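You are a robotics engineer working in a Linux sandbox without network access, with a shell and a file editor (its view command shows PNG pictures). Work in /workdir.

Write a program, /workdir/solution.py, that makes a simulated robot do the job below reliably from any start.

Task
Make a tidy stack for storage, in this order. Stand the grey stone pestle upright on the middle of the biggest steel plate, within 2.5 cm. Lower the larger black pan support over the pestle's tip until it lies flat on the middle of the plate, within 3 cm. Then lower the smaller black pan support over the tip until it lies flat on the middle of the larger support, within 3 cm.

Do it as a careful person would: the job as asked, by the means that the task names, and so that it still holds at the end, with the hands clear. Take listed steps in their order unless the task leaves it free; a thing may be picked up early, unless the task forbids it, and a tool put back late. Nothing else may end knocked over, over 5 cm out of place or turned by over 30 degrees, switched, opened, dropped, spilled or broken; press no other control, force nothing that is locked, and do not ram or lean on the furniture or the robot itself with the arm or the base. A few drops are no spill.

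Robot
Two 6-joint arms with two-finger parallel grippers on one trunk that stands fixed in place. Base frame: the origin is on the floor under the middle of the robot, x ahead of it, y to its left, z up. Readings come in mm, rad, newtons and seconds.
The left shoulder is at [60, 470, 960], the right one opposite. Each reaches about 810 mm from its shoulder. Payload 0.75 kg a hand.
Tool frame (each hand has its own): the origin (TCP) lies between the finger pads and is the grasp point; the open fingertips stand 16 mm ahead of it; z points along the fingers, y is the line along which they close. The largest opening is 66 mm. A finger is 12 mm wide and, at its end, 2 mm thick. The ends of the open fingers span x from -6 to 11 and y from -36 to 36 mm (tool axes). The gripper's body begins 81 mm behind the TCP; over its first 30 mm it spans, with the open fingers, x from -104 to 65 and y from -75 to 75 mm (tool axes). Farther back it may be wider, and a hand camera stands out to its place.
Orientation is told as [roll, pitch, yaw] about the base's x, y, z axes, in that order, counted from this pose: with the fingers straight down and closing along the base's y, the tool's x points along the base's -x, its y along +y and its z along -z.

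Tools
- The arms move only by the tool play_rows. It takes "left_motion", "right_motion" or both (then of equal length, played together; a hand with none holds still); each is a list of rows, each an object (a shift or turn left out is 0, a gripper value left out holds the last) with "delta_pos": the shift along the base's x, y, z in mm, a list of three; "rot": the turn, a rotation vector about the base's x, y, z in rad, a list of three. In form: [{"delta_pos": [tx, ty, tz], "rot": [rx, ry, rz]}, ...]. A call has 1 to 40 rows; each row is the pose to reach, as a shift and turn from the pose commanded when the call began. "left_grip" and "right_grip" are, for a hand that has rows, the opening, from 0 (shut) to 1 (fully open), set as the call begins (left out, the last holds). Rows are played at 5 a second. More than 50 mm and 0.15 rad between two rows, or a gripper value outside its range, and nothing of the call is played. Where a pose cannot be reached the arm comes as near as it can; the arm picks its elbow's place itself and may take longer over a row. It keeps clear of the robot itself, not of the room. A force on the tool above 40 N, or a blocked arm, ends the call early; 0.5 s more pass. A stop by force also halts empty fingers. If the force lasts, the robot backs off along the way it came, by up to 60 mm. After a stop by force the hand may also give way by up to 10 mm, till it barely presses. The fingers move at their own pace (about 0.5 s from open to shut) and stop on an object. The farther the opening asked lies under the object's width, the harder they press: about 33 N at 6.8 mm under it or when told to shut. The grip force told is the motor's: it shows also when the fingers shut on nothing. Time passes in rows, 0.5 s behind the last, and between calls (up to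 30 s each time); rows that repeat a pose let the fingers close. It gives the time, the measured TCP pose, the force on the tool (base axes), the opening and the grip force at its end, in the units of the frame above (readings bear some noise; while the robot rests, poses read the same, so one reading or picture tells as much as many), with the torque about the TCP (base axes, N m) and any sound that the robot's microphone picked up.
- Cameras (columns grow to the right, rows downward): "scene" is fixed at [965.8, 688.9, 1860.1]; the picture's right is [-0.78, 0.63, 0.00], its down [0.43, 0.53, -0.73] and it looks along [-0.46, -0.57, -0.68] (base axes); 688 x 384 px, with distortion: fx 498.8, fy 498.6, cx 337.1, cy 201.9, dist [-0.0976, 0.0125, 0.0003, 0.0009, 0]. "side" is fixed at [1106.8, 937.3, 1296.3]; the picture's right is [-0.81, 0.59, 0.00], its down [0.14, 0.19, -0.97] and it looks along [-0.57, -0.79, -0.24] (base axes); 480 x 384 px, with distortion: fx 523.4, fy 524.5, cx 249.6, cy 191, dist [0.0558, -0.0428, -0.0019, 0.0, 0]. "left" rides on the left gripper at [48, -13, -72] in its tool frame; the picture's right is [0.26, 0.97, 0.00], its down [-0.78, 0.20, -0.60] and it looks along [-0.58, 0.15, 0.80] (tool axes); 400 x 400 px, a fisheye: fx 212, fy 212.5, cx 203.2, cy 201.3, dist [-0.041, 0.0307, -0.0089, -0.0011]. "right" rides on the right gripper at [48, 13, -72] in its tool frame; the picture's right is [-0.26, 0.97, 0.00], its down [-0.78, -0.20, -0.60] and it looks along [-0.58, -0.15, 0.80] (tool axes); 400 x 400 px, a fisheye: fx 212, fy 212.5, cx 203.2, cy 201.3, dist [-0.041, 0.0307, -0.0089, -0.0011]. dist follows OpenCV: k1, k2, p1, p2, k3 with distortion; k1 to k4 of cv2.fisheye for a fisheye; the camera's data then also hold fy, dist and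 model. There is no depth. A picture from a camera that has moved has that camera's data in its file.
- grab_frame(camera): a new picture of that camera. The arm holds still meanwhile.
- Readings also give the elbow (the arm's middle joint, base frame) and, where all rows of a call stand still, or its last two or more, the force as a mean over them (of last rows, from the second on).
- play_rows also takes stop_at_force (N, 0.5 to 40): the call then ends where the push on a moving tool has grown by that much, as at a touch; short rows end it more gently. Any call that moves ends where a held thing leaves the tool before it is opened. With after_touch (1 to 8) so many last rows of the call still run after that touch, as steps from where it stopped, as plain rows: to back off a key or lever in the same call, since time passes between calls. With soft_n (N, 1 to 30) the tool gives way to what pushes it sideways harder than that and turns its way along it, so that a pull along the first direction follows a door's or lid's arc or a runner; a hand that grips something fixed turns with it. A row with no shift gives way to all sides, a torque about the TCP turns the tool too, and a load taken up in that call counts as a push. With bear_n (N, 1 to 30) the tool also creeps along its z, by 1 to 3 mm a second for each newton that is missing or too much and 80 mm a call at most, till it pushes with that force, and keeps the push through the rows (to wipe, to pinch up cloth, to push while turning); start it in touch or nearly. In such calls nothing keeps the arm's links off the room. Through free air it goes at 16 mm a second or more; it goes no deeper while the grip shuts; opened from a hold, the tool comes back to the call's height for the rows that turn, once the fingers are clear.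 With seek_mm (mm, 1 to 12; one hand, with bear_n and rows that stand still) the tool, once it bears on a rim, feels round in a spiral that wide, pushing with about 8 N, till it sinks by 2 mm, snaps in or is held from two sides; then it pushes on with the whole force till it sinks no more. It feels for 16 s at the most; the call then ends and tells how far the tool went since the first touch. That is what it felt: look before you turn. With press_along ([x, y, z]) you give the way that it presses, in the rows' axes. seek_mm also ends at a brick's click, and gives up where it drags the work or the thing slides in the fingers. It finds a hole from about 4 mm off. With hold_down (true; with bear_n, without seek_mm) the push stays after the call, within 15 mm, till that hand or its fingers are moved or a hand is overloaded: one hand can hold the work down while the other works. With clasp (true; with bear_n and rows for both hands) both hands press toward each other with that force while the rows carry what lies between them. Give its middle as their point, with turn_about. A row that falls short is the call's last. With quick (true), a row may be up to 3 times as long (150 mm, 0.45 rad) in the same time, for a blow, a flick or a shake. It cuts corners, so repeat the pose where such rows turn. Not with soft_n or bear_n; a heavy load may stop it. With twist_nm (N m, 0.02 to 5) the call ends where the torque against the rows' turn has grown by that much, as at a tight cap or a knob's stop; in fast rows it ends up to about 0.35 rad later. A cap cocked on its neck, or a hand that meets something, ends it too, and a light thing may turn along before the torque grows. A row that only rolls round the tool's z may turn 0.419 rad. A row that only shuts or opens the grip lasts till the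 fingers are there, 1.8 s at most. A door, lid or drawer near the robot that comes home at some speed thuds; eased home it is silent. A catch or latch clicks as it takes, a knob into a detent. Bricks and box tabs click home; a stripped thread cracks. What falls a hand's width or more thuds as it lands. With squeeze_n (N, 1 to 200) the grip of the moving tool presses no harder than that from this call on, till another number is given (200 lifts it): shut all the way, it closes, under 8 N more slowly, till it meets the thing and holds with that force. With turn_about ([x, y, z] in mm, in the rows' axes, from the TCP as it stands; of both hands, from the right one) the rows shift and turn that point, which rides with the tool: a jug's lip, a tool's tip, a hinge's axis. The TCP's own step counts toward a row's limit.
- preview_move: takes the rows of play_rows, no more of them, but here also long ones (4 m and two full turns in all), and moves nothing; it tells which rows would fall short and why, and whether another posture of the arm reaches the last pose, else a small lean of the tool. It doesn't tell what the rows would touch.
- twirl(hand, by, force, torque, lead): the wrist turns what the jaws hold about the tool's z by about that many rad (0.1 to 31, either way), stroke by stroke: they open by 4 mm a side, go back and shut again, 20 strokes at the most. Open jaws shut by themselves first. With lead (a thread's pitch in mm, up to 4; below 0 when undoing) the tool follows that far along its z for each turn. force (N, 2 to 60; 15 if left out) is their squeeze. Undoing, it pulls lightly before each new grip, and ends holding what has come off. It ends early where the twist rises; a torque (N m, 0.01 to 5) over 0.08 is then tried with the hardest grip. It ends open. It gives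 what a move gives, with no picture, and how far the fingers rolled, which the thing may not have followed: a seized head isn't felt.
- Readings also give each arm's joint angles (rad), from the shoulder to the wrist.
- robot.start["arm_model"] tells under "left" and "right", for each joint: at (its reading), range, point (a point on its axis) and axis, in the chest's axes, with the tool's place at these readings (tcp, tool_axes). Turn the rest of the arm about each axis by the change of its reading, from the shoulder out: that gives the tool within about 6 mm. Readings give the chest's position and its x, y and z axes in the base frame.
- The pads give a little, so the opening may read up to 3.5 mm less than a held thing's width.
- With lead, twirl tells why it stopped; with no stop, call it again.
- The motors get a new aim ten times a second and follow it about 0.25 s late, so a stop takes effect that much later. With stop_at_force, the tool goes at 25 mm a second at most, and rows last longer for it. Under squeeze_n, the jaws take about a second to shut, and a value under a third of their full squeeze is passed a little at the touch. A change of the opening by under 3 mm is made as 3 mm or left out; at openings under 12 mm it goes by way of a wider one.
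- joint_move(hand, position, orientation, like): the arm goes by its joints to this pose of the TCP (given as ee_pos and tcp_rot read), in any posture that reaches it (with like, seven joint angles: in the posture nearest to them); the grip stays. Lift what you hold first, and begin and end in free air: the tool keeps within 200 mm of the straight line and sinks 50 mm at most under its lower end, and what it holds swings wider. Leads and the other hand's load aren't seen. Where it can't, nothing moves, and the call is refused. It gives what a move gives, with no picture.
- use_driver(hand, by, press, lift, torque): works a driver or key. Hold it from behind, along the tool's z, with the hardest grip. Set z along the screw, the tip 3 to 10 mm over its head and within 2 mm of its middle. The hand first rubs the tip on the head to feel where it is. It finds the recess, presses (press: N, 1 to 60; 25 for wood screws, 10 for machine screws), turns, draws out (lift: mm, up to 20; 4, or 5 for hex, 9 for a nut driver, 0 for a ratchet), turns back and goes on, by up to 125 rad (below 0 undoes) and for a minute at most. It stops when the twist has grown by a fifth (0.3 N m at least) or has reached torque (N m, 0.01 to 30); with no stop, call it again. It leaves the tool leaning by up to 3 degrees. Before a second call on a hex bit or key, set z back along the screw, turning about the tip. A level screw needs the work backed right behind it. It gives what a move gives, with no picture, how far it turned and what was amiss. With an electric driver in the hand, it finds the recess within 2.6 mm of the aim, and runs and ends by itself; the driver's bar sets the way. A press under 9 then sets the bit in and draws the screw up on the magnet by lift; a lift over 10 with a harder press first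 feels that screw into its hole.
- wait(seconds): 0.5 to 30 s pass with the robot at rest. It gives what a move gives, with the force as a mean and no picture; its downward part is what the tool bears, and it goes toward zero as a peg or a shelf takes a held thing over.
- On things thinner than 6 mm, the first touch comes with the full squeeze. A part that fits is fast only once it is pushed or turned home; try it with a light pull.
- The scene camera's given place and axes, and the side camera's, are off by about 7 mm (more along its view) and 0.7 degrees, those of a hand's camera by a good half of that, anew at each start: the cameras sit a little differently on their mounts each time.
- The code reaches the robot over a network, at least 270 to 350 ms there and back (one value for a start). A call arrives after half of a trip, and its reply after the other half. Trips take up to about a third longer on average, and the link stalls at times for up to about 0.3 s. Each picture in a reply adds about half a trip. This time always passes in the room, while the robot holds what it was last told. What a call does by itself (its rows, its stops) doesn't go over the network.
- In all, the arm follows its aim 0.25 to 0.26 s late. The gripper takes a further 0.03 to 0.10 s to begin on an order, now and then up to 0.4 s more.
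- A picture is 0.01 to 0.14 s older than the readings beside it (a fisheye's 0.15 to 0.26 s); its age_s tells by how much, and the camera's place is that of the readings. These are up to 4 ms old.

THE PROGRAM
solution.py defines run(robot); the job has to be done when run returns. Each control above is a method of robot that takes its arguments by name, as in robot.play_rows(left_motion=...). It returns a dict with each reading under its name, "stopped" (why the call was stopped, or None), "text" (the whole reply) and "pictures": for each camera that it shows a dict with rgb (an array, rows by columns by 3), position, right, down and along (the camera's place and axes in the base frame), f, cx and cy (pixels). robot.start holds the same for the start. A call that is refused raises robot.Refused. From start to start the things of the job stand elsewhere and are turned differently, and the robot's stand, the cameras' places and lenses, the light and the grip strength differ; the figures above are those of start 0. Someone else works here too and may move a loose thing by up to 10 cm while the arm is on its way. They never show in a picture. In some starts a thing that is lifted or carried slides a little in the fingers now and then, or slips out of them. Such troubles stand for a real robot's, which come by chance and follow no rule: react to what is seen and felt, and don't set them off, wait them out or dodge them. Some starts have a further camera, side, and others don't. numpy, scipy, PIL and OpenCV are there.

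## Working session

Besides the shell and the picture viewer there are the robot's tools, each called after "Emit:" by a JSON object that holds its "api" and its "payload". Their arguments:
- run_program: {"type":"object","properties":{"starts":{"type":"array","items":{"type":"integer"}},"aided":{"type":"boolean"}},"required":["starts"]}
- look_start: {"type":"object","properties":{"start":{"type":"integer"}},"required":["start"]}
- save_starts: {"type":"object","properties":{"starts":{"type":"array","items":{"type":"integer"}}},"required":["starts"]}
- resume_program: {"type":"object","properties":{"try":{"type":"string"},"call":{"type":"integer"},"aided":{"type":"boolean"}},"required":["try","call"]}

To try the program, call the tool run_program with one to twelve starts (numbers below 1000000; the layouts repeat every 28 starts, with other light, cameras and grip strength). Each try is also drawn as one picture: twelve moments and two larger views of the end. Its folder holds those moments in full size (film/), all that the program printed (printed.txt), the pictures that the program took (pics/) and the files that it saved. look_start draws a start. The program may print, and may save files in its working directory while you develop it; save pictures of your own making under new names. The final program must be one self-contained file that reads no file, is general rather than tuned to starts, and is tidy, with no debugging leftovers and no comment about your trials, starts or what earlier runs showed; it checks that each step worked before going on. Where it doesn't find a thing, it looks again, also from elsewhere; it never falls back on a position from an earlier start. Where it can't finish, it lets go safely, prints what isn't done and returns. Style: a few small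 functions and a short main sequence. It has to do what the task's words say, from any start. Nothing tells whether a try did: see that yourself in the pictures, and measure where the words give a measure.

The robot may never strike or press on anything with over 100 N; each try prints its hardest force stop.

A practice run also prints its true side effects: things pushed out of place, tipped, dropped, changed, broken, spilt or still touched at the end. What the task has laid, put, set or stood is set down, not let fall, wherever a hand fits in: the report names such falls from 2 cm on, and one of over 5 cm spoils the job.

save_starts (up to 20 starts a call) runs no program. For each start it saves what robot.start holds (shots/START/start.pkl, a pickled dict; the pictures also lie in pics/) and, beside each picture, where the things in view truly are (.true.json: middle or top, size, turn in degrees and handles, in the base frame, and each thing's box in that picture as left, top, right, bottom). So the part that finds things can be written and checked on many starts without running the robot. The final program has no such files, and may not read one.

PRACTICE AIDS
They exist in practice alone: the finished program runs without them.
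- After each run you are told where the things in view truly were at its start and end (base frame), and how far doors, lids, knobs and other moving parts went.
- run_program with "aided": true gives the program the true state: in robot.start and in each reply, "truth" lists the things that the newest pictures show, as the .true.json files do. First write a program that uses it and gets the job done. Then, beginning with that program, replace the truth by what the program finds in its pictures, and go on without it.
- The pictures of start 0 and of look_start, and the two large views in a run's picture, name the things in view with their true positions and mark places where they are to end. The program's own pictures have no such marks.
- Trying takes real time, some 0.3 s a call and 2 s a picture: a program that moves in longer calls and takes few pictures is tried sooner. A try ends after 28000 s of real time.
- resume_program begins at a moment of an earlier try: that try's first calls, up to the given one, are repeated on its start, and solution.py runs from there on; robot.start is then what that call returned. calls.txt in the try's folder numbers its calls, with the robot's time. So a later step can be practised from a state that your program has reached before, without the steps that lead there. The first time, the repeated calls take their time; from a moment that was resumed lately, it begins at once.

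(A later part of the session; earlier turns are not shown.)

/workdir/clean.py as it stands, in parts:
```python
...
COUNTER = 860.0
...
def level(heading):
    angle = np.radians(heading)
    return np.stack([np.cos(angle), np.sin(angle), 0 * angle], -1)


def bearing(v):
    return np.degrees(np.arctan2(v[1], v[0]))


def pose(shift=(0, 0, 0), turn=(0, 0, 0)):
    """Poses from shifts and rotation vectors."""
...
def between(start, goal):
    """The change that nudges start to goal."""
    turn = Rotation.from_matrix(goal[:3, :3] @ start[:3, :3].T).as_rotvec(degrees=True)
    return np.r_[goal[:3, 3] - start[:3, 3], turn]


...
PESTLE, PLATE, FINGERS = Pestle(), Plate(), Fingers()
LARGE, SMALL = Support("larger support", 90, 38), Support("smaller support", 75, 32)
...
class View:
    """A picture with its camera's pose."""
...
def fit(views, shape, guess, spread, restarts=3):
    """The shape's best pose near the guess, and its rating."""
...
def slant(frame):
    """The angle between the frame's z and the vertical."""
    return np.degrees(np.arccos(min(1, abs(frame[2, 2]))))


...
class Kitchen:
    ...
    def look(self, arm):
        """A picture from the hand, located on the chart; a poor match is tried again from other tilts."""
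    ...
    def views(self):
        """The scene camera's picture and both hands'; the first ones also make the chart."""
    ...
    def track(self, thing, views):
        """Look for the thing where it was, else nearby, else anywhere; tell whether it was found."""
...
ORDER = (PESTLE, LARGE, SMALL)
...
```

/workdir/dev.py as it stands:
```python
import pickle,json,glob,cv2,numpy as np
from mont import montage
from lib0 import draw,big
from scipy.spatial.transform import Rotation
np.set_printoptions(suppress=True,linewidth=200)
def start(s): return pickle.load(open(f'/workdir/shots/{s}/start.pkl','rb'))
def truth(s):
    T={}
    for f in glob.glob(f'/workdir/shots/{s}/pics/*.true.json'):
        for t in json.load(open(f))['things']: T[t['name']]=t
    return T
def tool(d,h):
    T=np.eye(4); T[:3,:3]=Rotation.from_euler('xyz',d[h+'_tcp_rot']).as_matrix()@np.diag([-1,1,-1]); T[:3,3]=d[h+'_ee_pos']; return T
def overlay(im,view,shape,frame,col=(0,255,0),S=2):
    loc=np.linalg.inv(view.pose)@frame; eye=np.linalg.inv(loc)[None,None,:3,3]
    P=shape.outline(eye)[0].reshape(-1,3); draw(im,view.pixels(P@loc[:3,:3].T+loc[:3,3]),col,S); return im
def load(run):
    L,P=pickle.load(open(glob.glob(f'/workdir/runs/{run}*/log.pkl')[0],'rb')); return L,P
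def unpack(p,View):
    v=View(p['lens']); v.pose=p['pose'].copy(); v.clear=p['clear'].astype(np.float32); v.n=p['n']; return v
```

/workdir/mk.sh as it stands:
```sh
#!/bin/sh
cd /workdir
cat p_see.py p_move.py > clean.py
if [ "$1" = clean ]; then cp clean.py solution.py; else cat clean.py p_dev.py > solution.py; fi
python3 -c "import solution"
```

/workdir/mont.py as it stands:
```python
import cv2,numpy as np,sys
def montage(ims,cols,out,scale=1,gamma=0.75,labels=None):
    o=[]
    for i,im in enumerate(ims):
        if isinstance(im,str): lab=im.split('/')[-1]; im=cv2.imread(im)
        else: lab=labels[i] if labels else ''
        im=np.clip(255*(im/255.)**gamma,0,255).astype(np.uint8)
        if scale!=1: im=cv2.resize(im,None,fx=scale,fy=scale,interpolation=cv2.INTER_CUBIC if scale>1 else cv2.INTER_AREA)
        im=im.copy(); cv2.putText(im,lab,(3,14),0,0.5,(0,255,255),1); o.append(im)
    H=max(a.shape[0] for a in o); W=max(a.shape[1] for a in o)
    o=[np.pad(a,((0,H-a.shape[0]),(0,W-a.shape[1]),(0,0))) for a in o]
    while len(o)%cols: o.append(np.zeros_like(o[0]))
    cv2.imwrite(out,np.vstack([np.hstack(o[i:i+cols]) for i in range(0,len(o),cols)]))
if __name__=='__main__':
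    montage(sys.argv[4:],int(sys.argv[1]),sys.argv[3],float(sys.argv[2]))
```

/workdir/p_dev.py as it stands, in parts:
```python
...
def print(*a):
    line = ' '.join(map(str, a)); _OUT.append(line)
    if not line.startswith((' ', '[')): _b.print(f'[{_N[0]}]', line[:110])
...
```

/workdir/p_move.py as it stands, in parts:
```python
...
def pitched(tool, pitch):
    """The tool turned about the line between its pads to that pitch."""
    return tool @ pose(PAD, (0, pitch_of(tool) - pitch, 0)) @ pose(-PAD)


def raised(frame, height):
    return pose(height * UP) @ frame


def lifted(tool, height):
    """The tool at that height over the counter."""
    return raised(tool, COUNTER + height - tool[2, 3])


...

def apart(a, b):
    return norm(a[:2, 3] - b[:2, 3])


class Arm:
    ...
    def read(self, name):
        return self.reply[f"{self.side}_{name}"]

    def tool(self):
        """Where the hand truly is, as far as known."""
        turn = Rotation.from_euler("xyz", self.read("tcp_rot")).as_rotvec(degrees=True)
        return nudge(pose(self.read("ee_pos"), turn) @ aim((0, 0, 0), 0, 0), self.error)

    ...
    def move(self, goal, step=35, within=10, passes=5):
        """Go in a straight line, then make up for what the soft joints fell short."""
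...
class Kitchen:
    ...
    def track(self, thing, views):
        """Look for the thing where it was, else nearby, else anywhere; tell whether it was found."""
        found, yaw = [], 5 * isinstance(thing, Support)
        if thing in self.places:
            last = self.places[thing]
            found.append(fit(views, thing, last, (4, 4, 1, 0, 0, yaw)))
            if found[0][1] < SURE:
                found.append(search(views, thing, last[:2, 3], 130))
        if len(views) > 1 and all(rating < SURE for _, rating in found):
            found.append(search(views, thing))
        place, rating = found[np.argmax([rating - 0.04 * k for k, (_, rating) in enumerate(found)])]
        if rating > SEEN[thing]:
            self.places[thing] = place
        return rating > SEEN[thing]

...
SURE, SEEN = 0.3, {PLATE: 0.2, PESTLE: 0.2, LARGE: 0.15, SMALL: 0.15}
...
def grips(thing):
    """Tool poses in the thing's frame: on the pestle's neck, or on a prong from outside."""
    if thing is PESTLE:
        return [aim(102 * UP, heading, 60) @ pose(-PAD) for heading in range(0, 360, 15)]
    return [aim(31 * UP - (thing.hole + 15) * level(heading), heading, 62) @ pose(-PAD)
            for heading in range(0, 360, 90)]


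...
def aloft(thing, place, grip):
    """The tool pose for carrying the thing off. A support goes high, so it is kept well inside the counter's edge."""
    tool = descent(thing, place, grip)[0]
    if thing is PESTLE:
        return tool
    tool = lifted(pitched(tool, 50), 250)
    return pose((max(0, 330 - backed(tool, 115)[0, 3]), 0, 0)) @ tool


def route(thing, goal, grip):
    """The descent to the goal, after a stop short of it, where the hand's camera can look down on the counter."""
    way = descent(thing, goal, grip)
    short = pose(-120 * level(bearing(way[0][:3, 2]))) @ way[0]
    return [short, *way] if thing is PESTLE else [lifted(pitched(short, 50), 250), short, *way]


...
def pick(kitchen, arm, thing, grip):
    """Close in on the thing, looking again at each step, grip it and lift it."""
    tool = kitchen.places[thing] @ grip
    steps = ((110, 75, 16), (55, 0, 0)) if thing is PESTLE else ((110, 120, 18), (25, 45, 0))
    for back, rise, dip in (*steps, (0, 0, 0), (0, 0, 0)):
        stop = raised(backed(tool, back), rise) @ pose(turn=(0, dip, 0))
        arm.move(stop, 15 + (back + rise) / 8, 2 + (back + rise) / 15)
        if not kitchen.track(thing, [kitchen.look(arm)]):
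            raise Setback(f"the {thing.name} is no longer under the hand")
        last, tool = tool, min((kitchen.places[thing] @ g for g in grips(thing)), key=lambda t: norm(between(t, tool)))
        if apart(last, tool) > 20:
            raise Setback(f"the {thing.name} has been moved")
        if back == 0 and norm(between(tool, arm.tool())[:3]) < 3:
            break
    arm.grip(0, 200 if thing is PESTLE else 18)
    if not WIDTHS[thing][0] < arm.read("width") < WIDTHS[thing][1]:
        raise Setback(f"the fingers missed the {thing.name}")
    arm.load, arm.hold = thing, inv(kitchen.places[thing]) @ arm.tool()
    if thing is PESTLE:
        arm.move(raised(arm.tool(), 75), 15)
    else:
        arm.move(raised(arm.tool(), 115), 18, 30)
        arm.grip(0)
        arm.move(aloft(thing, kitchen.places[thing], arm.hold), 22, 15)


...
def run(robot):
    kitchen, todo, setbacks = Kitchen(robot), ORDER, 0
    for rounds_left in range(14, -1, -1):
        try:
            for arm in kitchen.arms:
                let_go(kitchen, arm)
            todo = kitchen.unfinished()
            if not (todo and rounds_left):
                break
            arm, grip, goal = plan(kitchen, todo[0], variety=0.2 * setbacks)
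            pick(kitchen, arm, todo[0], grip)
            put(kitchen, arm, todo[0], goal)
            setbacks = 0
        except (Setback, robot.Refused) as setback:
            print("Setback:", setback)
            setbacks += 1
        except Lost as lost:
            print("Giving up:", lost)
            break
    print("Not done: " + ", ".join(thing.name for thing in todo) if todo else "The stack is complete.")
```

View /workdir/v/show.png

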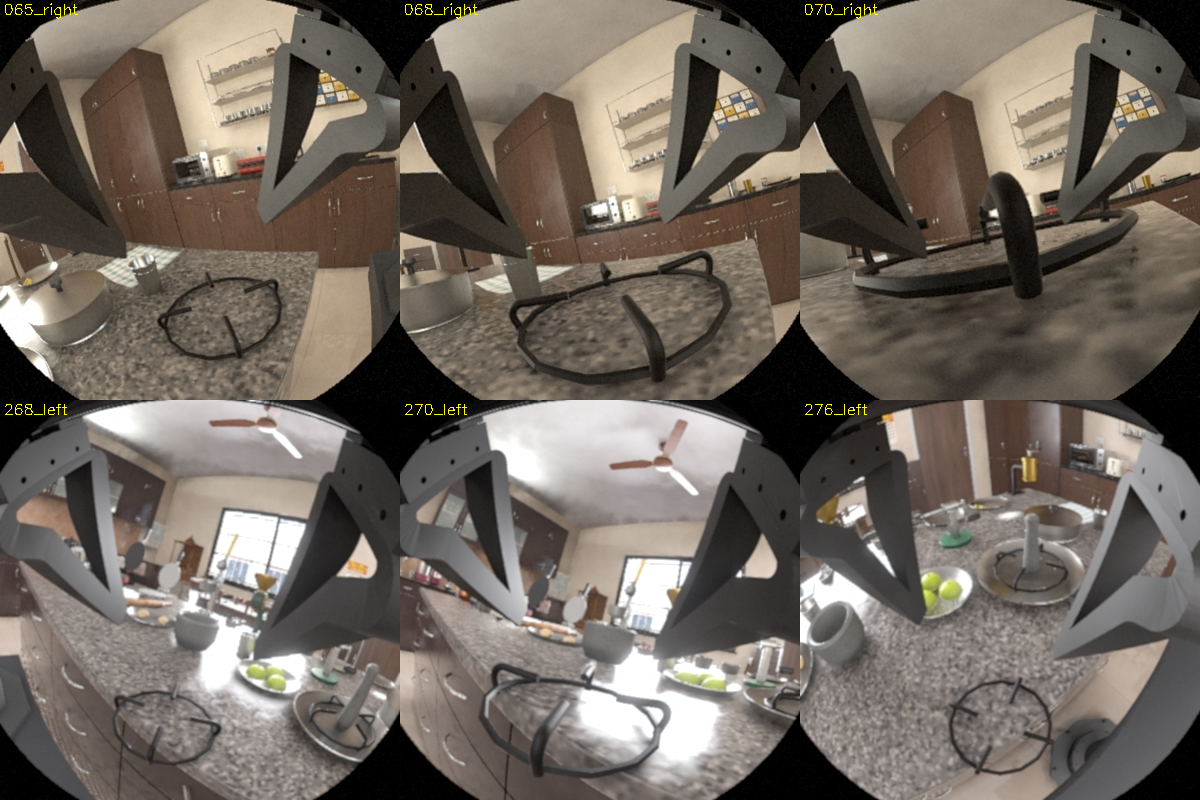

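```bash
cd /workdir && cat runs/020_start5615/pics/065_right.json | head -c 700; ls runs/020_start5615/pics | head -12; cat > replay.py <<'E'
import json,glob,cv2,sys,types,importlib,os
import numpy as np
import clean as C
from clean import *
np.set_printoptions(precision=1,suppress=True,linewidth=200)
def pic(run,name):
    p=json.load(open(f'runs/{run}/pics/{name}.json')); p['rgb']=cv2.imread(f'runs/{run}/pics/{name}.png')[...,::-1].copy(); return p
def nominal(side):
    s=1 if side=='left' else -1
    import pickle
    d=pickle.load(open('shots/0/start.pkl','rb')); T=np.eye(4); T[:3,:3]=Rotation.from_euler('xyz',d[side+'_tcp_rot']).as_matrix()@np.diag([-1,1,-1]); T[:3,3]=d[side+'_ee_pos']
    return inv(T)@View(d['pictures'][side]).pose
NOM={s:nominal(s) for s in('left','right')}
class Robot:
    def __init__(s,run):
        s.run=run; s.names=sorted(os.path.basename(f)[:-4] for f in glob.glob(f'runs/{run}/pics/*.png')); s.names=[n for n in s.names if not n.startswith('000')]
        s.start={'pictures':{h:pic(run,'000_'+h) for h in NOM}}; s.arms=None
        for h in NOM: s.start.update(s.readings(h,s.start['pictures'][h]))
    def readings(s,h,p):
        T=View(p).pose@inv(NOM[h])
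        return {h+'_ee_pos':T[:3,3],h+'_tcp_rot':Rotation.from_matrix(T[:3,:3]@np.diag([-1,1,-1])).as_euler('xyz'),h+'_width':66,h+'_grasp_force':0}
    def seek(s,n): s.i=[k for k,m in enumerate(s.names) if int(m[:3])>=n][0]
    def grab_frame(s,camera):
        n=s.names[s.i]; s.i+=1; assert n.endswith(camera),(n,camera); p=pic(s.run,n); s.last=n
        if camera in NOM: s.arms[camera].reply={**s.arms[camera].reply,**s.readings(camera,p)}
        return {'pictures':{camera:p}}
_fit,_search,_locate,D=C.fit,C.search,C.locate,[0]
def f2(views,shape,guess,*a):
    r=_fit(views,shape,guess,*a)
    if not D[0]: print(f'   fit {getattr(shape,"name","")[:6]} {r[1]:.2f} {r[0][:3,3]} t{slant(r[0]):.0f} moved {between(guess,r[0])}')
    return r
def s2(views,shape,*a):
    D[0]+=1; r=_search(views,shape,*a); D[0]-=1; print(f'   search {shape.name[:6]} {r[1]:.2f} {r[0][:3,3]}'); return r
def l2(view,*a):
    p=view.pose.copy(); r=_locate(view,*a)
    if not D[0]: print(f'  {R.last} locate n={len(r[0])} {between(p,view.pose)} z={view.pose[2,3]-COUNTER:.0f}')
    return r
C.fit,C.search,C.locate=f2,s2,l2
def begin(run):
    global R
    R=Robot(run); D[0]+=1; K=Kitchen(R); R.arms={a.side:a for a in K.arms}; R.seek(1); vs=K.views()
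    for t in (PLATE,*ORDER): K.track(t,vs)
    D[0]-=1; print({t.name:p[:2,3] for t,p in K.places.items()}); return R,K
E
cat > r1.py <<'E'
from replay import *
R,K=begin('020_start5615')
for n in (59,76):
    R.seek(n); vs=K.views(); K.track(LARGE,vs)
    for k in range(3): K.track(LARGE,[K.look(K.arms[1])])
R,K=begin('020_start5611')
R.seek(264); vs=K.views(); K.track(SMALL,vs)
for k in range(2): K.track(SMALL,[K.look(K.arms[0])])
E
python3 r1.py
```

```text
{"position": [264.2, -191.1, 1092.3], "right": [0.8394, 0.5155, 0.1722], "down": [0.0076, -0.3281, 0.9446], "along": [0.5435, -0.7915, -0.2794], "f": 212.0, "cx": 203.2, "cy": 201.3, "fy": 212.5, "dist": [-0.041, 0.0307, -0.0089, -0.0011], "model": "fisheye", "age_s": 0.212}000_left.json
000_left.png
000_right.json
000_right.png
000_scene.json
000_scene.png
000_side.json
000_side.png
004_scene.json
004_scene.png
005_left.json
005_left.png
   search plate 0.53 [568.5   6.7 857.2]
   search pestle 0.37 [388.4 130.1 859.1]
   search larger 0.50 [ 424.  -374.1  859.1]
   search smalle 0.49 [437.  367.8 859.3]
{'plate': array([568.5,   6.7]), 'pestle': array([388.4, 130.1]), 'larger support': array([ 424. , -374.1]), 'smaller support': array([437. , 367.8])}
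  060_left locate n=624 [ 0.1  0.1  0.1 -0.   0.  -0.1] z=323
  061_right locate n=501 [ 0.2 -0.1 -0.1  0.   0.  -0. ] z=321
   fit larger 0.51 [ 423.9 -374.1  858.6] t0 moved [-0.1  0.  -0.5 -0.   0.  -0.1]
  065_right locate n=340 [-3.2  6.1 14.8  2.7 -2.4  3.1] z=234
   fit larger 0.60 [ 425.1 -375.5  858. ] t0 moved [ 1.3 -1.5 -0.6 -0.   0.   0.2]
  068_right locate n=137 [-3.1  8.3  2.5  0.1  1.7  3.3] z=89
   fit larger 0.54 [ 424.9 -375.7  858.9] t0 moved [-0.3 -0.2  0.9  0.   0.   0.2]
  070_right locate n=0 [0. 0. 0. 0. 0. 0.] z=23
  070_right locate n=0 [0. 0. 0. 0. 0. 0.] z=23
  070_right locate n=0 [0. 0. 0. 0. 0. 0.] z=23
   fit larger 0.19 [ 423.6 -373.8  862.9] t0 moved [-1.3  1.9  4.   0.   0.  -4.6]
   search larger 0.27 [ 540.7 -512.6  860.9]
  077_left locate n=623 [-0.1  0.3 -0.2 -0.  -0.  -0. ] z=322
  078_right locate n=495 [ -4.3 -12.6 -10.3  -2.3   0.2  -6.5] z=322
   fit larger -0.01 [ 544.2 -509.2  861.2] t0 moved [3.4 3.4 0.3 0.  0.  2. ]
   search larger 0.05 [ 426.6 -548.4  859.1]
   search larger 0.51 [ 424.2 -374.2  858.8]
  082_right locate n=338 [-3.9  6.3 11.6  2.2 -1.9  3.1] z=234
   fit larger 0.60 [ 425.  -375.4  858.1] t0 moved [ 0.9 -1.2 -0.7  0.  -0.   0.1]
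  084_right locate n=142 [-3.3  7.9  2.6  0.1  1.7  3.4] z=89
   fit larger 0.56 [ 425.2 -375.9  858.7] t0 moved [ 0.2 -0.5  0.6 -0.  -0.   0.3]
  087_right locate n=0 [0. 0. 0. 0. 0. 0.] z=23
  087_right locate n=0 [0. 0. 0. 0. 0. 0.] z=23
  087_right locate n=0 [0. 0. 0. 0. 0. 0.] z=23
   fit larger 0.19 [ 422.9 -377.7  862.7] t0 moved [-2.3 -1.8  4.   0.  -0.  -0.9]
   search larger 0.30 [ 484.1 -445.6  861.8]
   search plate 0.50 [564.4   9.8 858.1]
   search pestle 0.44 [370.5  52.2 859.5]
   search larger 0.37 [ 400.6 -303.2  858.8]
   search smalle 0.43 [438.7 321.1 858.7]
{'plate': array([564.4,   9.8]), 'pestle': array([370.5,  52.2]), 'larger support': array([ 400.6, -303.2]), 'smaller support': array([438.7, 321.1])}
  265_left locate n=498 [ 0.6  0.2  1.1 -0.1 -0.1  0. ] z=321
  266_right locate n=628 [ 0.4  0.5 -0.4 -0.1  0.1  0. ] z=327
   fit smalle -0.00 [438.6 325.9 859.3] t0 moved [ -0.1   4.7   0.5   0.   -0.  -11.1]
   search smalle 0.29 [326.7 292.3 859.7]
   search smalle 0.29 [326.7 292.3 859.7]
  268_left locate n=365 [-0.6 -4.9 10.2 -3.4 -0.5 -2.2] z=229
   fit smalle 0.27 [323.7 292.  858.8] t0 moved [-3.  -0.2 -1.  -0.  -0.   2.3]
   search smalle 0.26 [323.7 291.9 859. ]
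  270_left locate n=57 [-4.5 -3.7  0.2  0.4  0.8 -1.9] z=85
  270_left locate n=0 [0. 0. 0. 0. 0. 0.] z=85
  270_left locate n=0 [0. 0. 0. 0. 0. 0.] z=85
   fit smalle 0.12 [324.7 290.  857. ] t0 moved [ 1.  -2.  -1.7 -0.   0.   4.5]
   search smalle 0.12 [332.2 295.3 859.1]
```

```bash
cd /workdir && cat > r2.py <<'E'
from replay import *
import replay
SP=[(4,4,1,0,0,5),(4,4,3,2,2,5),(5,5,4,3,3,5)]
def tr(K,t,vs):
    for sp in SP[::-1]: r=C.fit(vs,t,K.places[t],sp)
    K.places[t]=r[0]
replay.D[0]=1
R,K=begin('020_start5615'); R.seek(59); vs=K.views()
K.track(LARGE,vs)
for k in range(2): K.track(LARGE,[K.look(K.arms[1])])
v=K.look(K.arms[1]); replay.D[0]=0; tr(K,LARGE,[v]); replay.D[0]=1
R,K=begin('020_start5611')
R.seek(264); vs=K.views(); K.track(SMALL,vs)
for k in range(2):
    replay.D[0]=1; v=K.look(K.arms[0]); replay.D[0]=0; print(k); tr(K,SMALL,[v])
E
python3 r2.py; cat > r3.py <<'E'
import glob,pickle,sys
from dev import *; from clean import *
np.set_printoptions(precision=1,suppress=True,linewidth=200)
SH={s.name:s for s in(LARGE,SMALL)}
for f in sorted(glob.glob('runs/018*/log.pkl')):
    L,P=pickle.load(open(f,'rb')); print(f[5:-8],end=' '); seen=set()
    for e in L:
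        if e[0]=='fit' and e[2] in SH and len(e[3])==1 and P[e[3][0]]['pose'][2,3]<COUNTER+50 and e[2] not in seen:
            seen.add(e[2]); v=unpack(P[e[3][0]],View); sh=SH[e[2]]
            g,r=fit([v],sh,e[4],(4,4,3,2,2,5))
            G=min((e[5]@x for x in grips(sh)),key=lambda t:norm(t[:3,3]-v.pose[:3,3]))
            print(f"| {e[6]:.2f}->{r:.2f} d{between(G,g@inv(e[5])@G)}",end=' ')
    print()
E
python3 r3.py
```

```text
   search plate 0.53 [568.5   6.7 857.2]
   search pestle 0.37 [388.4 130.1 859.1]
   search larger 0.50 [ 424.  -374.1  859.1]
   search smalle 0.49 [437.  367.8 859.3]
{'plate': array([568.5,   6.7]), 'pestle': array([388.4, 130.1]), 'larger support': array([ 424. , -374.1]), 'smaller support': array([437. , 367.8])}
   fit larger 0.35 [ 423.1 -379.   863.8] t2 moved [-1.7 -3.3  4.9 -0.4 -1.4 -1. ]
   fit larger 0.35 [ 423.2 -379.   863.7] t1 moved [-1.7 -3.3  4.8 -0.4 -1.4 -0.9]
   fit larger 0.19 [ 423.6 -373.8  862.9] t0 moved [-1.3  1.9  4.  -0.  -0.  -4.6]
   search plate 0.50 [564.6   9.9 858.2]
   search pestle 0.44 [370.6  52.3 859.7]
   search larger 0.37 [ 400.7 -303.1  858.9]
   search smalle 0.42 [438.7 321.2 858.7]
{'plate': array([564.6,   9.9]), 'pestle': array([370.6,  52.3]), 'larger support': array([ 400.7, -303.1]), 'smaller support': array([438.7, 321.2])}
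   search smalle 0.29 [326.7 292.3 859.6]
   search smalle 0.29 [326.7 292.3 859.5]
0
   fit smalle 0.45 [330.4 295.4 852.9] t5 moved [ 3.7  3.2 -6.6  0.4 -5.1  1.3]
   fit smalle 0.44 [329.6 294.8 853.8] t5 moved [ 2.9  2.6 -5.8  0.2 -4.6  1.3]
   fit smalle 0.27 [323.8 292.1 858.6] t0 moved [-2.9 -0.1 -1.  -0.  -0.   2.2]
1
   fit smalle 0.33 [329.4 294.8 855.6] t6 moved [ 5.7  2.7 -3.  -0.1 -5.7 -1.4]
   fit smalle 0.33 [329.3 294.6 855.7] t6 moved [ 5.5  2.5 -2.9 -0.1 -5.6 -1.4]
   fit smalle 0.12 [324.7 290.  857. ] t0 moved [ 1.  -2.1 -1.6 -0.   0.   4.4]
018_start10 | 0.43->0.44 d[ 0.   0.  -0.  -0.1  0.2 -0. ] | 0.32->0.39 d[-0.4  0.9  0.4  0.7  0.7  0.1] 
018_start11 | 0.39->0.40 d[-0.1  0.6  0.2  0.2 -0.1 -0. ] | 0.24->0.30 d[ 0.3  0.1  0.   0.3 -0.7  0.1] 
018_start12 | 0.39->0.41 d[-0.2  0.2  0.1  0.3 -0.3  0.1] | 0.35->0.36 d[ 0.1  0.  -0.   0.2  0.2  0.1] 
018_start14 | 0.42->0.42 d[-0.1  0.1  0.1  0.1  0.1  0. ] | 0.41->0.42 d[ 0.1 -0.  -0.   0.2  0.3  0. ] 
018_start15 | 0.19->0.36 d[ 0.3 -1.2 -0.4 -0.3 -1.3 -0.1] | 0.38->0.39 d[ 0.2 -0.3  0.2  0.2  0.4 -0.2] 
018_start16 | 0.43->0.44 d[-0.3  0.2 -0.1  0.1 -0.2 -0.1] | 0.35->0.36 d[ 0.1 -0.   0.   0.2  0.2  0. ] 
018_start19 | 0.38->0.38 d[-0.2  0.1 -0.3 -0.1 -0.2 -0.1] | 0.37->0.38 d[ 0.2  0.2 -0.1  0.3 -0.   0.1] 
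018_start21 | 0.35->0.39 d[-1.9  1.   0.5 -0.2  0.6  0.1] | 0.39->0.39 d[ 0.  -0.1  0.1 -0.2  0.2 -0. ] 
018_start23 | 0.43->0.44 d[-0.2  0.5  0.3  0.2  0.2 -0.1] | 0.31->0.33 d[ 0.2  0.2 -0.1  0.4  0.1  0. ] 
018_start25 | 0.37->0.38 d[-0.4  0.3  0.2 -0.1  0.2 -0.1] | 0.37->0.38 d[-0.6  0.5  0.3 -0.1  0.5  0.1] 
018_start26 | 0.42->0.43 d[ 0.3  0.1 -0.7 -0.3 -0.4 -0.2] | 0.35->0.38 d[ 0.5  0.7 -0.5  0.7 -0.4  0.3] 
018_start27 | 0.39->0.40 d[ 0.1 -0.1 -0.   0.3  0.2  0. ] | 0.37->0.39 d[ 0.  -0.1  0.1  0.2  0.3  0.1] 
```

```bash
cd /workdir && python3 - <<'E'
s=open('p_move.py').read()
def rep(a,b):
    global s
    assert s.count(a)==1,a
    s=s.replace(a,b)
rep('''def apart(a, b):''','''def advanced(tool, distance):
    """The tool shifted level along its heading."""
    return pose(distance * level(bearing(tool[:3, 2]))) @ tool


def apart(a, b):''')
rep('''        """Look for the thing where it was, else nearby, else anywhere; tell whether it was found."""
        found, yaw = [], 5 * isinstance(thing, Support)
        if thing in self.places:
            last = self.places[thing]
            found.append(fit(views, thing, last, (4, 4, 1, 0, 0, yaw)))
            if found[0][1] < SURE:
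''','''        """Look for the thing where it was, else nearby (unless seen edge-on), else anywhere; tell if it was found."""
        found, spread = [], (4, 4, 3, 2, 2, 5) if isinstance(thing, Support) else (4, 4, 1, 0, 0, 0)
        if thing in self.places:
            last = self.places[thing]
            found.append(fit(views, thing, last, spread))
            if found[0][1] < SURE and views[0].pose[2, 3] > COUNTER + 60:
''')
rep('''    tool = lifted(pitched(tool, 50), 250)
    return pose(''','''    tool = advanced(lifted(pitched(tool, 50), 250), 45)
    return pose(''')
rep('''    short = pose(-120 * level(bearing(way[0][:3, 2]))) @ way[0]
''','''    short = advanced(way[0], -120)
''')
rep('''        arm.move(raised(arm.tool(), 115), 18, 30)
''','''        arm.move(advanced(raised(arm.tool(), 115), 35), 18, 30)
''')
rep('''    """Close in on the thing, looking again at each step, grip it and lift it."""''','''    """Close in on the thing, looking again at each step, and grip it."""''')
rep('''    arm.load, arm.hold = thing, inv(kitchen.places[thing]) @ arm.tool()
    if thing is PESTLE:
''','''    arm.load, arm.hold = thing, inv(kitchen.places[thing]) @ arm.tool()


def lift(kitchen, arm, thing):
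    """Lift the thing. A support first tips about its far edge in a light grip, and is held hard once it hangs."""
    if thing is PESTLE:
''')
rep('''            pick(kitchen, arm, todo[0], grip)
''','''            pick(kitchen, arm, todo[0], grip)
            lift(kitchen, arm, todo[0])
''')
open('p_move.py','w').write(s)
E
./mk.sh; awk 'length>120' clean.py; cat pl.py; python3 r1.py 2>&1 | grep -v locate | tail -22
```

```text
import sys; from dev import *; from clean import *
import types
NM={'stone pestle': PESTLE, 'steel dinner plate': PLATE, 'middle pan support': LARGE, 'near pan support': SMALL}
CL=[(600,-390,32,70),(700,-230,104,89),(660,235,90,40),(650,490,68,86)]
def mkarm(side):
    a=Arm.__new__(Arm); a.side=side; a.sign=1 if side=='left' else -1; a.shoulder=np.array([60,470*a.sign,960]); return a
def wr(arm,tool):
    wrist = backed(tool, 200)[:3, 3] - arm.shoulder; reach = norm(wrist)
    slope = np.degrees(np.arcsin(wrist[2] / reach) - np.arccos(min(reach / 606, 1)))
    down, side, al = tool[:3, 2] @ aim(wrist, bearing(wrist), 90 + slope)[:3, :3]
    return reach, np.degrees(np.arctan2(side,down)), np.degrees(np.arccos(al))
def clut(tool):
    c=carry(tool,np.vstack([HAND,[[0,40,0],[0,-40,0]]])); return min(np.maximum(np.hypot(c[:,0]-x,c[:,1]-y)-r,c[:,2]-860-h).min() for x,y,r,h in CL)
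rng=np.random.default_rng(1); J=float(sys.argv[1])
for s in range(int(sys.argv[2]),28,2):
    T=truth(s); k=types.SimpleNamespace(arms=[mkarm('left'),mkarm('right')],places={})
    for n,sh in NM.items():
        c=np.array(T[n]['centre'][:2])+(J*level(rng.uniform(0,360))[:2] if sh is not PLATE else 0)
        k.places[sh]=pose((*c,860),(T[n]['yaw']+45)*UP)
    out=f'{s:2d}'
    for th in ORDER:
        arm,grip,goal=plan(k,th,0); t=k.places[th]@grip; e=goal@grip; D=route(th,goal,grip); ab=D[-3] if th is PESTLE else D[2]; e=min(D,key=lambda t:wr(arm,t)[2]); F=aloft(th,k.places[th],grip); A=nudge(F,np.outer(np.linspace(0,1,30),between(F,D[0]))); sm=max(map(arm.strain,[t,*A,*D])); mb=min(wr(arm,x)[2] for x in A)
        a=wr(arm,t); b=wr(arm,e); c=wr(arm,ab)
        out+=f" |{arm.side[0]} h{bearing(t[:3,2]):4.0f} r{a[0]:3.0f} {a[2]:3.0f} {min(99,clut(t)):2.0f}>h{bearing(e[:3,2]):3.0f} j{b[1]:4.0f},{b[2]:2.0f} r{c[0]:3.0f} b{mb:2.0f} s{sm:3.1f}"
        k.places[th]=goal
    print(out)
   search pestle 0.37 [388.4 130.1 859.1]
   search larger 0.50 [ 424.  -374.1  859.1]
   search smalle 0.49 [437.  367.8 859.3]
{'plate': array([568.5,   6.7]), 'pestle': array([388.4, 130.1]), 'larger support': array([ 424. , -374.1]), 'smaller support': array([437. , 367.8])}
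   fit larger 0.51 [ 423.9 -374.1  858.4] t0 moved [-0.1 -0.  -0.7  0.  -0.1 -0.1]
   fit larger 0.61 [ 425.5 -376.   857.5] t0 moved [ 1.6 -1.9 -0.9 -0.1  0.   0.2]
   fit larger 0.55 [ 425.2 -375.7  858.9] t0 moved [-0.3  0.3  1.4  0.  -0.3  0.3]
   fit larger 0.35 [ 423.1 -379.   863.7] t1 moved [-2.1 -3.3  4.8 -0.4 -1.  -1.1]
   fit larger 0.51 [ 424.3 -374.3  858.9] t1 moved [ 1.2  4.7 -4.8  0.1  0.9  0.8]
   fit larger 0.61 [ 425.5 -375.9  857.5] t0 moved [ 1.2 -1.6 -1.4  0.2  0.4 -0.1]
   fit larger 0.56 [ 425.5 -376.   858.6] t0 moved [ 0.  -0.1  1.1  0.1 -0.2  0.4]
   fit larger 0.35 [ 423.3 -378.2  863.6] t1 moved [-2.2 -2.2  5.  -0.  -1.  -1.1]
   search plate 0.50 [564.5   9.8 858.2]
   search pestle 0.44 [370.4  52.2 859.5]
   search larger 0.37 [ 400.6 -303.2  858.6]
   search smalle 0.42 [438.7 321.1 858.9]
{'plate': array([564.5,   9.8]), 'pestle': array([370.4,  52.2]), 'larger support': array([ 400.6, -303.2]), 'smaller support': array([438.7, 321.1])}
   fit smalle 0.01 [438.3 324.6 858.9] t2 moved [ -0.4   3.5   0.   -2.4   0.2 -11.1]
   search smalle 0.29 [326.6 292.3 859.4]
   search smalle 0.29 [326.7 292.3 859.5]
   fit smalle 0.44 [329.5 294.9 853.8] t5 moved [ 2.9  2.6 -5.6  0.2 -4.6  1.3]
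   fit smalle 0.33 [329.5 294.9 855.5] t6 moved [-0.   0.   1.7 -0.3 -1.1 -0.5]
```

```bash
cd /workdir && cat > r4.py <<'E'
import glob,pickle,sys,collections
from dev import *; from clean import *
np.set_printoptions(precision=2,suppress=True,linewidth=200)
A=collections.defaultdict(list)
for f in sorted(glob.glob(f'runs/{sys.argv[1]}*/log.pkl')):
    L,P=pickle.load(open(f,'rb')); w=66; best={}
    for e in L:
        if e[0]=='call' and e[2]=='play_rows': w=min(e[4]['left_width'],e[4]['right_width'])
        if e[0] in('fit','search') and e[2]!='fingers':
            z=P[e[3][0]]['pose'][2,3]-COUNTER
            k=(e[2],'hand%d'%(0 if z<50 else 1 if z<150 else 2) if len(e[3])==1 else 'held' if w<50 else 'survey')
            best[k,e[1]]=max(best.get((k,e[1]),0),e[6])
    for (k,n),r in best.items(): A[k].append((r,f[14:-8],n))
for k in sorted(A):
    a=sorted(A[k]); print(k,len(a),'med %.2f'%a[len(a)//2][0],[f'{r:.2f}@{s}:{n}' for r,s,n in a[:5]])
E
python3 r4.py 018; python3 pl.py 0 0 | grep -o 's[0-9]\.[0-9]' | sort | uniq -c | tr '\n' ' '; python3 pl.py 0 1 | grep -o 's[0-9]\.[0-9]' | sort | uniq -c | tr '\n' ' '
```

```text
('larger support', 'hand0') 18 med 0.39 ['0.22@15:56', '0.23@15:77', '0.23@15:60', '0.28@15:81', '0.35@21:57']
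('larger support', 'hand1') 15 med 0.50 ['0.39@21:52', '0.42@25:48', '0.44@19:45', '0.44@10:53', '0.45@19:61']
('larger support', 'hand2') 15 med 0.56 ['0.48@25:46', '0.53@19:43', '0.53@19:59', '0.54@21:50', '0.54@16:50']
('larger support', 'held') 84 med 0.37 ['0.14@15:104', '0.23@19:94', '0.24@11:75', '0.24@27:76', '0.25@25:57']
('larger support', 'survey') 57 med 0.45 ['0.31@27:150', '0.32@25:163', '0.34@16:147', '0.35@15:183', '0.36@12:145']
('pestle', 'hand1') 31 med 0.48 ['0.38@26:14', '0.39@15:15', '0.40@15:20', '0.41@16:14', '0.41@16:19']
('pestle', 'hand2') 12 med 0.42 ['0.36@16:9', '0.37@27:9', '0.38@19:9', '0.38@12:9', '0.40@25:9']
('pestle', 'held') 216 med 0.41 ['0.27@27:61', '0.30@12:72', '0.30@27:76', '0.31@15:116', '0.32@25:77']
('pestle', 'survey') 57 med 0.45 ['0.32@12:7', '0.32@10:7', '0.36@27:48', '0.36@26:7', '0.37@25:7']
('plate', 'held') 48 med 0.42 ['0.35@12:29', '0.36@21:34', '0.36@25:30', '0.37@12:34', '0.37@21:39']
('plate', 'survey') 57 med 0.45 ['0.35@25:163', '0.38@12:145', '0.38@27:150', '0.40@14:184', '0.40@10:160']
('smaller support', 'hand0') 21 med 0.36 ['0.16@26:148', '0.20@26:145', '0.25@11:110', '0.27@11:113', '0.28@10:114']
('smaller support', 'hand1') 18 med 0.45 ['0.27@26:143', '0.39@23:106', '0.39@11:106', '0.41@26:97', '0.42@26:113']
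('smaller support', 'hand2') 18 med 0.56 ['0.47@26:141', '0.51@23:104', '0.52@16:99', '0.52@27:101', '0.52@25:114']
('smaller support', 'held') 84 med 0.37 ['0.20@15:173', '0.23@21:148', '0.23@19:161', '0.24@11:148', '0.25@15:169']
('smaller support', 'survey') 57 med 0.47 ['0.31@15:183', '0.31@23:152', '0.32@16:147', '0.32@19:170', '0.34@21:157']
     25 s0.0       1 s0.1       1 s0.2       4 s0.3       7 s0.5       3 s1.3       1 s3.0      22 s0.0       1 s0.1       2 s0.2       1 s0.3       8 s0.5       1 s1.2       4 s1.3       1 s1.5       1 s2.4       1 s3.0 
```

```bash
cd /workdir && (python3 pl.py 0 0; python3 pl.py 0 1) | grep 's[1-9]\.[0-9]' | cut -c1-200; cp clean.py /tmp/new_clean.py; cp bak/solution_019.py clean.py; echo OLD;  (python3 pl.py 0 0; python3 pl.py 0 1) | grep -o 's[0-9]\.[0-9]' | sort | uniq -c | tr '\n' ' '; cp /tmp/new_clean.py clean.py; echo; grep -n "^\[9[3-9]\]\|^\[10[0-9]\]\|\[10[0-9]\] locate\|\[9[4-9]\] locate\|fit larger" runs/018_start15/log.txt | awk -F: '$1>140 && $1<185' | cut -c1-215
```

```text
10 |l h  -6 r401  59 99>h-10 j  66,36 r529 b44 s0.0 |r h -17 r290  63 99>h 35 j -92,14 r548 b43 s1.3 |l h -79 r318  74 99>h -5 j  79,43 r522 b36 s0.0
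12 |l h   6 r321  54 99>h-10 j  66,36 r529 b44 s0.0 |r h -44 r372  80 99>h 35 j -92,14 r548 b43 s1.3 |l h  40 r331  70 99>h -5 j  79,43 r522 b67 s0.0
18 |l h  -6 r365  40 99>h-35 j  57,17 r568 b17 s3.0 |r h  90 r383  87 99>h 10 j -87,38 r526 b36 s0.0 |l h  63 r431  86 99>h-30 j  79,19 r539 b46 s0.3
20 |l h   8 r359  41 76>h-10 j  66,36 r529 b43 s0.0 |r h  11 r240  44 99>h 35 j -92,14 r548 b43 s1.3 |l h -43 r222  55 99>h -5 j  79,43 r522 b36 s0.0
 3 |l h  -0 r394  62 99>h-10 j  66,36 r529 b44 s0.0 |r h  -5 r222  52 99>h 35 j -92,14 r548 b43 s1.3 |l h -31 r233  56 99>h -5 j  79,43 r522 b37 s0.0
 5 |r h  -3 r500  66 99>h 25 j -64,21 r556 b21 s1.5 |r h -42 r354  64 96>h 20 j -95,23 r531 b48 s0.1 |l h  46 r398  81 99>h-35 j  82,10 r564 b43 s2.4
17 |l h  -1 r343  50 99>h-10 j  66,36 r529 b44 s0.0 |r h -58 r498  95 99>h 35 j -92,14 r548 b43 s1.3 |l h  45 r310  69 99>h -5 j  79,43 r522 b67 s0.0
19 |l h   6 r312  63 99>h-35 j  57,17 r568 b17 s3.0 |r h -19 r237  60 99>h 10 j -87,38 r526 b63 s0.0 |l h  45 r445  82 99>h-30 j  79,19 r539 b46 s0.3
21 |l h  -2 r422  63 99>h-25 j  55,24 r542 b27 s0.5 |r h   5 r203  45 99>h 25 j -95,24 r527 b46 s1.2 |l h  67 r387  87 99>h-20 j  84,28 r521 b53 s0.0
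25 |l h  -0 r294  36 99>h-10 j  66,36 r529 b36 s0.0 |r h -27 r384  70 99>h 35 j -92,14 r548 b43 s1.3 |l h -43 r260  61 99>h -5 j  79,43 r522 b36 s0.0
27 |l h   1 r340  53 99>h-10 j  66,36 r529 b44 s0.0 |r h -49 r393  84 99>h 35 j -92,14 r548 b43 s1.3 |l h  49 r392  81 99>h -5 j  79,43 r522 b67 s0.0
OLD
     44 s0.0       3 s0.1       1 s0.2       5 s0.3      15 s0.5       1 s0.6       1 s0.7       1 s0.9       1 s1.0       1 s1.2       6 s1.3       1 s1.5       1 s2.1       1 s2.4       2 s3.0 
146:      fit larger support r=0.30 at [ 400.1 -330.  1053.8] tilt [ 20.3 -27.2] yaw 34 moved [ 1.3 -4.1 -0.7 -0.1  0.4 -0.5]  | true[406.0, -339.0, 1071.0] tilt 36 yaw 73.0 err [ 0.6  0.3 -2.3]
152:   [94] locate n=143 [-10.   -0.3  -6.5   1.1   0.6   0. ] cam z=253
153:      fit larger support r=0.39 at [ 425.3  -53.7 1042.9] tilt [33.9 14.8] yaw 115 moved [ 0.5  1.1 -1.   0.9 -1.5 -0.1]  | true[435.0, -48.0, 1059.0] tilt 40 yaw 153.0 err [ 1.3 -0.9 -2. ]
155:[95] t=236.7 right n=7 d=[ 4.6 -0.8 30.5] r=[  7.9 -20.6  -0.5] -> [410.6, -78.8, 1128.4] F=[10.8, 19.1, -0.3] w=9.8 gf=32.7 q=[ 59. -66.  32.  80.]    
156:[96] t=237.9 right n=2 d=[-0.8 -1.2 -0.8] r=[-0.3 -0.  -2.1] -> [407.8, -80.8, 1129.3] F=[7.2, 9.1, -3.7] w=9.8 gf=32.9 q=[ 60. -67.  35.  82.]    
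157:   [98] locate n=418 [-0.  0. -0. -0. -0. -0.] cam z=324
158:   [99] locate n=21 [-6.3  4.1  1.5  0.2  0.2  1.7] cam z=252
159:      fit larger support r=0.39 at [ 439.1  -39.3 1091.7] tilt [15.3  7.4] yaw 117 moved [-1.2  0.3  0.4  0.4 -0.3 -0.1]  | true[443.0, -35.0, 1112.0] tilt 18 yaw 161.0 err [ 1.  -1.9 -2.6]
161:[100] t=246.2 right n=12 d=[120.6  45.9  -3.1] r=[-0.6  0.1 -2.1] -> [525.2, -39.0, 1133.3] F=[-14.9, -17.3, -10.2] w=9.8 gf=33.0 q=[ 51. -53.  32.  64.]    
162:[101] t=247.5 right n=2 d=[ 3.2  4.1 -7.1] r=[-1.3  0.6  0.1] -> [528.2, -35.3, 1125.2] F=[-14.8, -19.5, -11.0] w=9.8 gf=33.0 q=[ 50. -51.  33.  61.]    
163:   [103] locate n=424 [ 0.  0.  0. -0.  0. -0.] cam z=324
164:   [104] locate n=33 [ 8.4 14.4 -4.2 -2.3  0.4 -2.3] cam z=244
165:   [104] locate n=32 [ 8.5 15.6 -1.5 -2.4  0.8 -2.5] cam z=247
166:   [104] locate n=31 [ 7.2 15.1 -2.1 -2.4  0.6 -2.4] cam z=246
167:      fit larger support r=0.14 at [ 570.    11.7 1080.1] tilt [16.5  9.2] yaw 113 moved [ 0.1 -0.6 -0.1 -0.  -0.3 -0.1]  | true[565.0, 7.0, 1106.0] tilt 19 yaw 157.0 err [10.3  7.7 -8.5]
169:[105] t=254.5 right n=9 d=[ -8.8 -11.3 -58.1] r=[ 2.4 -0.4  2.4] -> [522.0, -43.3, 1046.6] F=[15.0, 20.9, -5.4] w=9.8 gf=32.5 q=[ 50. -74.  23.  87.]    
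170:[106] t=256.1 right n=4 d=[-2.6 -3.3 20.5] r=[ 1.7 -1.1  0.3] -> [521.1, -45.9, 1064.5] F=[10.7, 10.9, -8.1] w=9.8 gf=32.9 q=[ 49. -73.  22.  87.]    
171:[107] t=257.4 right n=2 d=[-1.7 -0.7  2.6] r=[ 0.  -0.5 -0. ] -> [520.9, -46.6, 1070.4] F=[15.1, 16.8, -5.7] w=9.8 gf=33.0 q=[ 49. -74.  22.  88.]    
172:   [109] locate n=425 [ 0. -0.  0. -0. -0. -0.] cam z=324
175:      fit larger support r=0.27 at [ 548.1    0.4 1028.8] tilt [15.9  5.8] yaw 117 moved [-4.3  2.2  1.8  0.7 -0.2 -1. ]  | true[552.0, 4.0, 1049.0] tilt 18 yaw 162.0 err [ 1.2 -1.7 -2.5]
182:      fit larger support r=0.31 at [560.1   6.  964.9] tilt [16.7  8.2] yaw 116 moved [-3.   4.2  1.3  0.1  0.9  1.9]  | true[566.0, 11.0, 984.0] tilt 19 yaw 160.0 err [-0.5 -2.4 -1.6]
```

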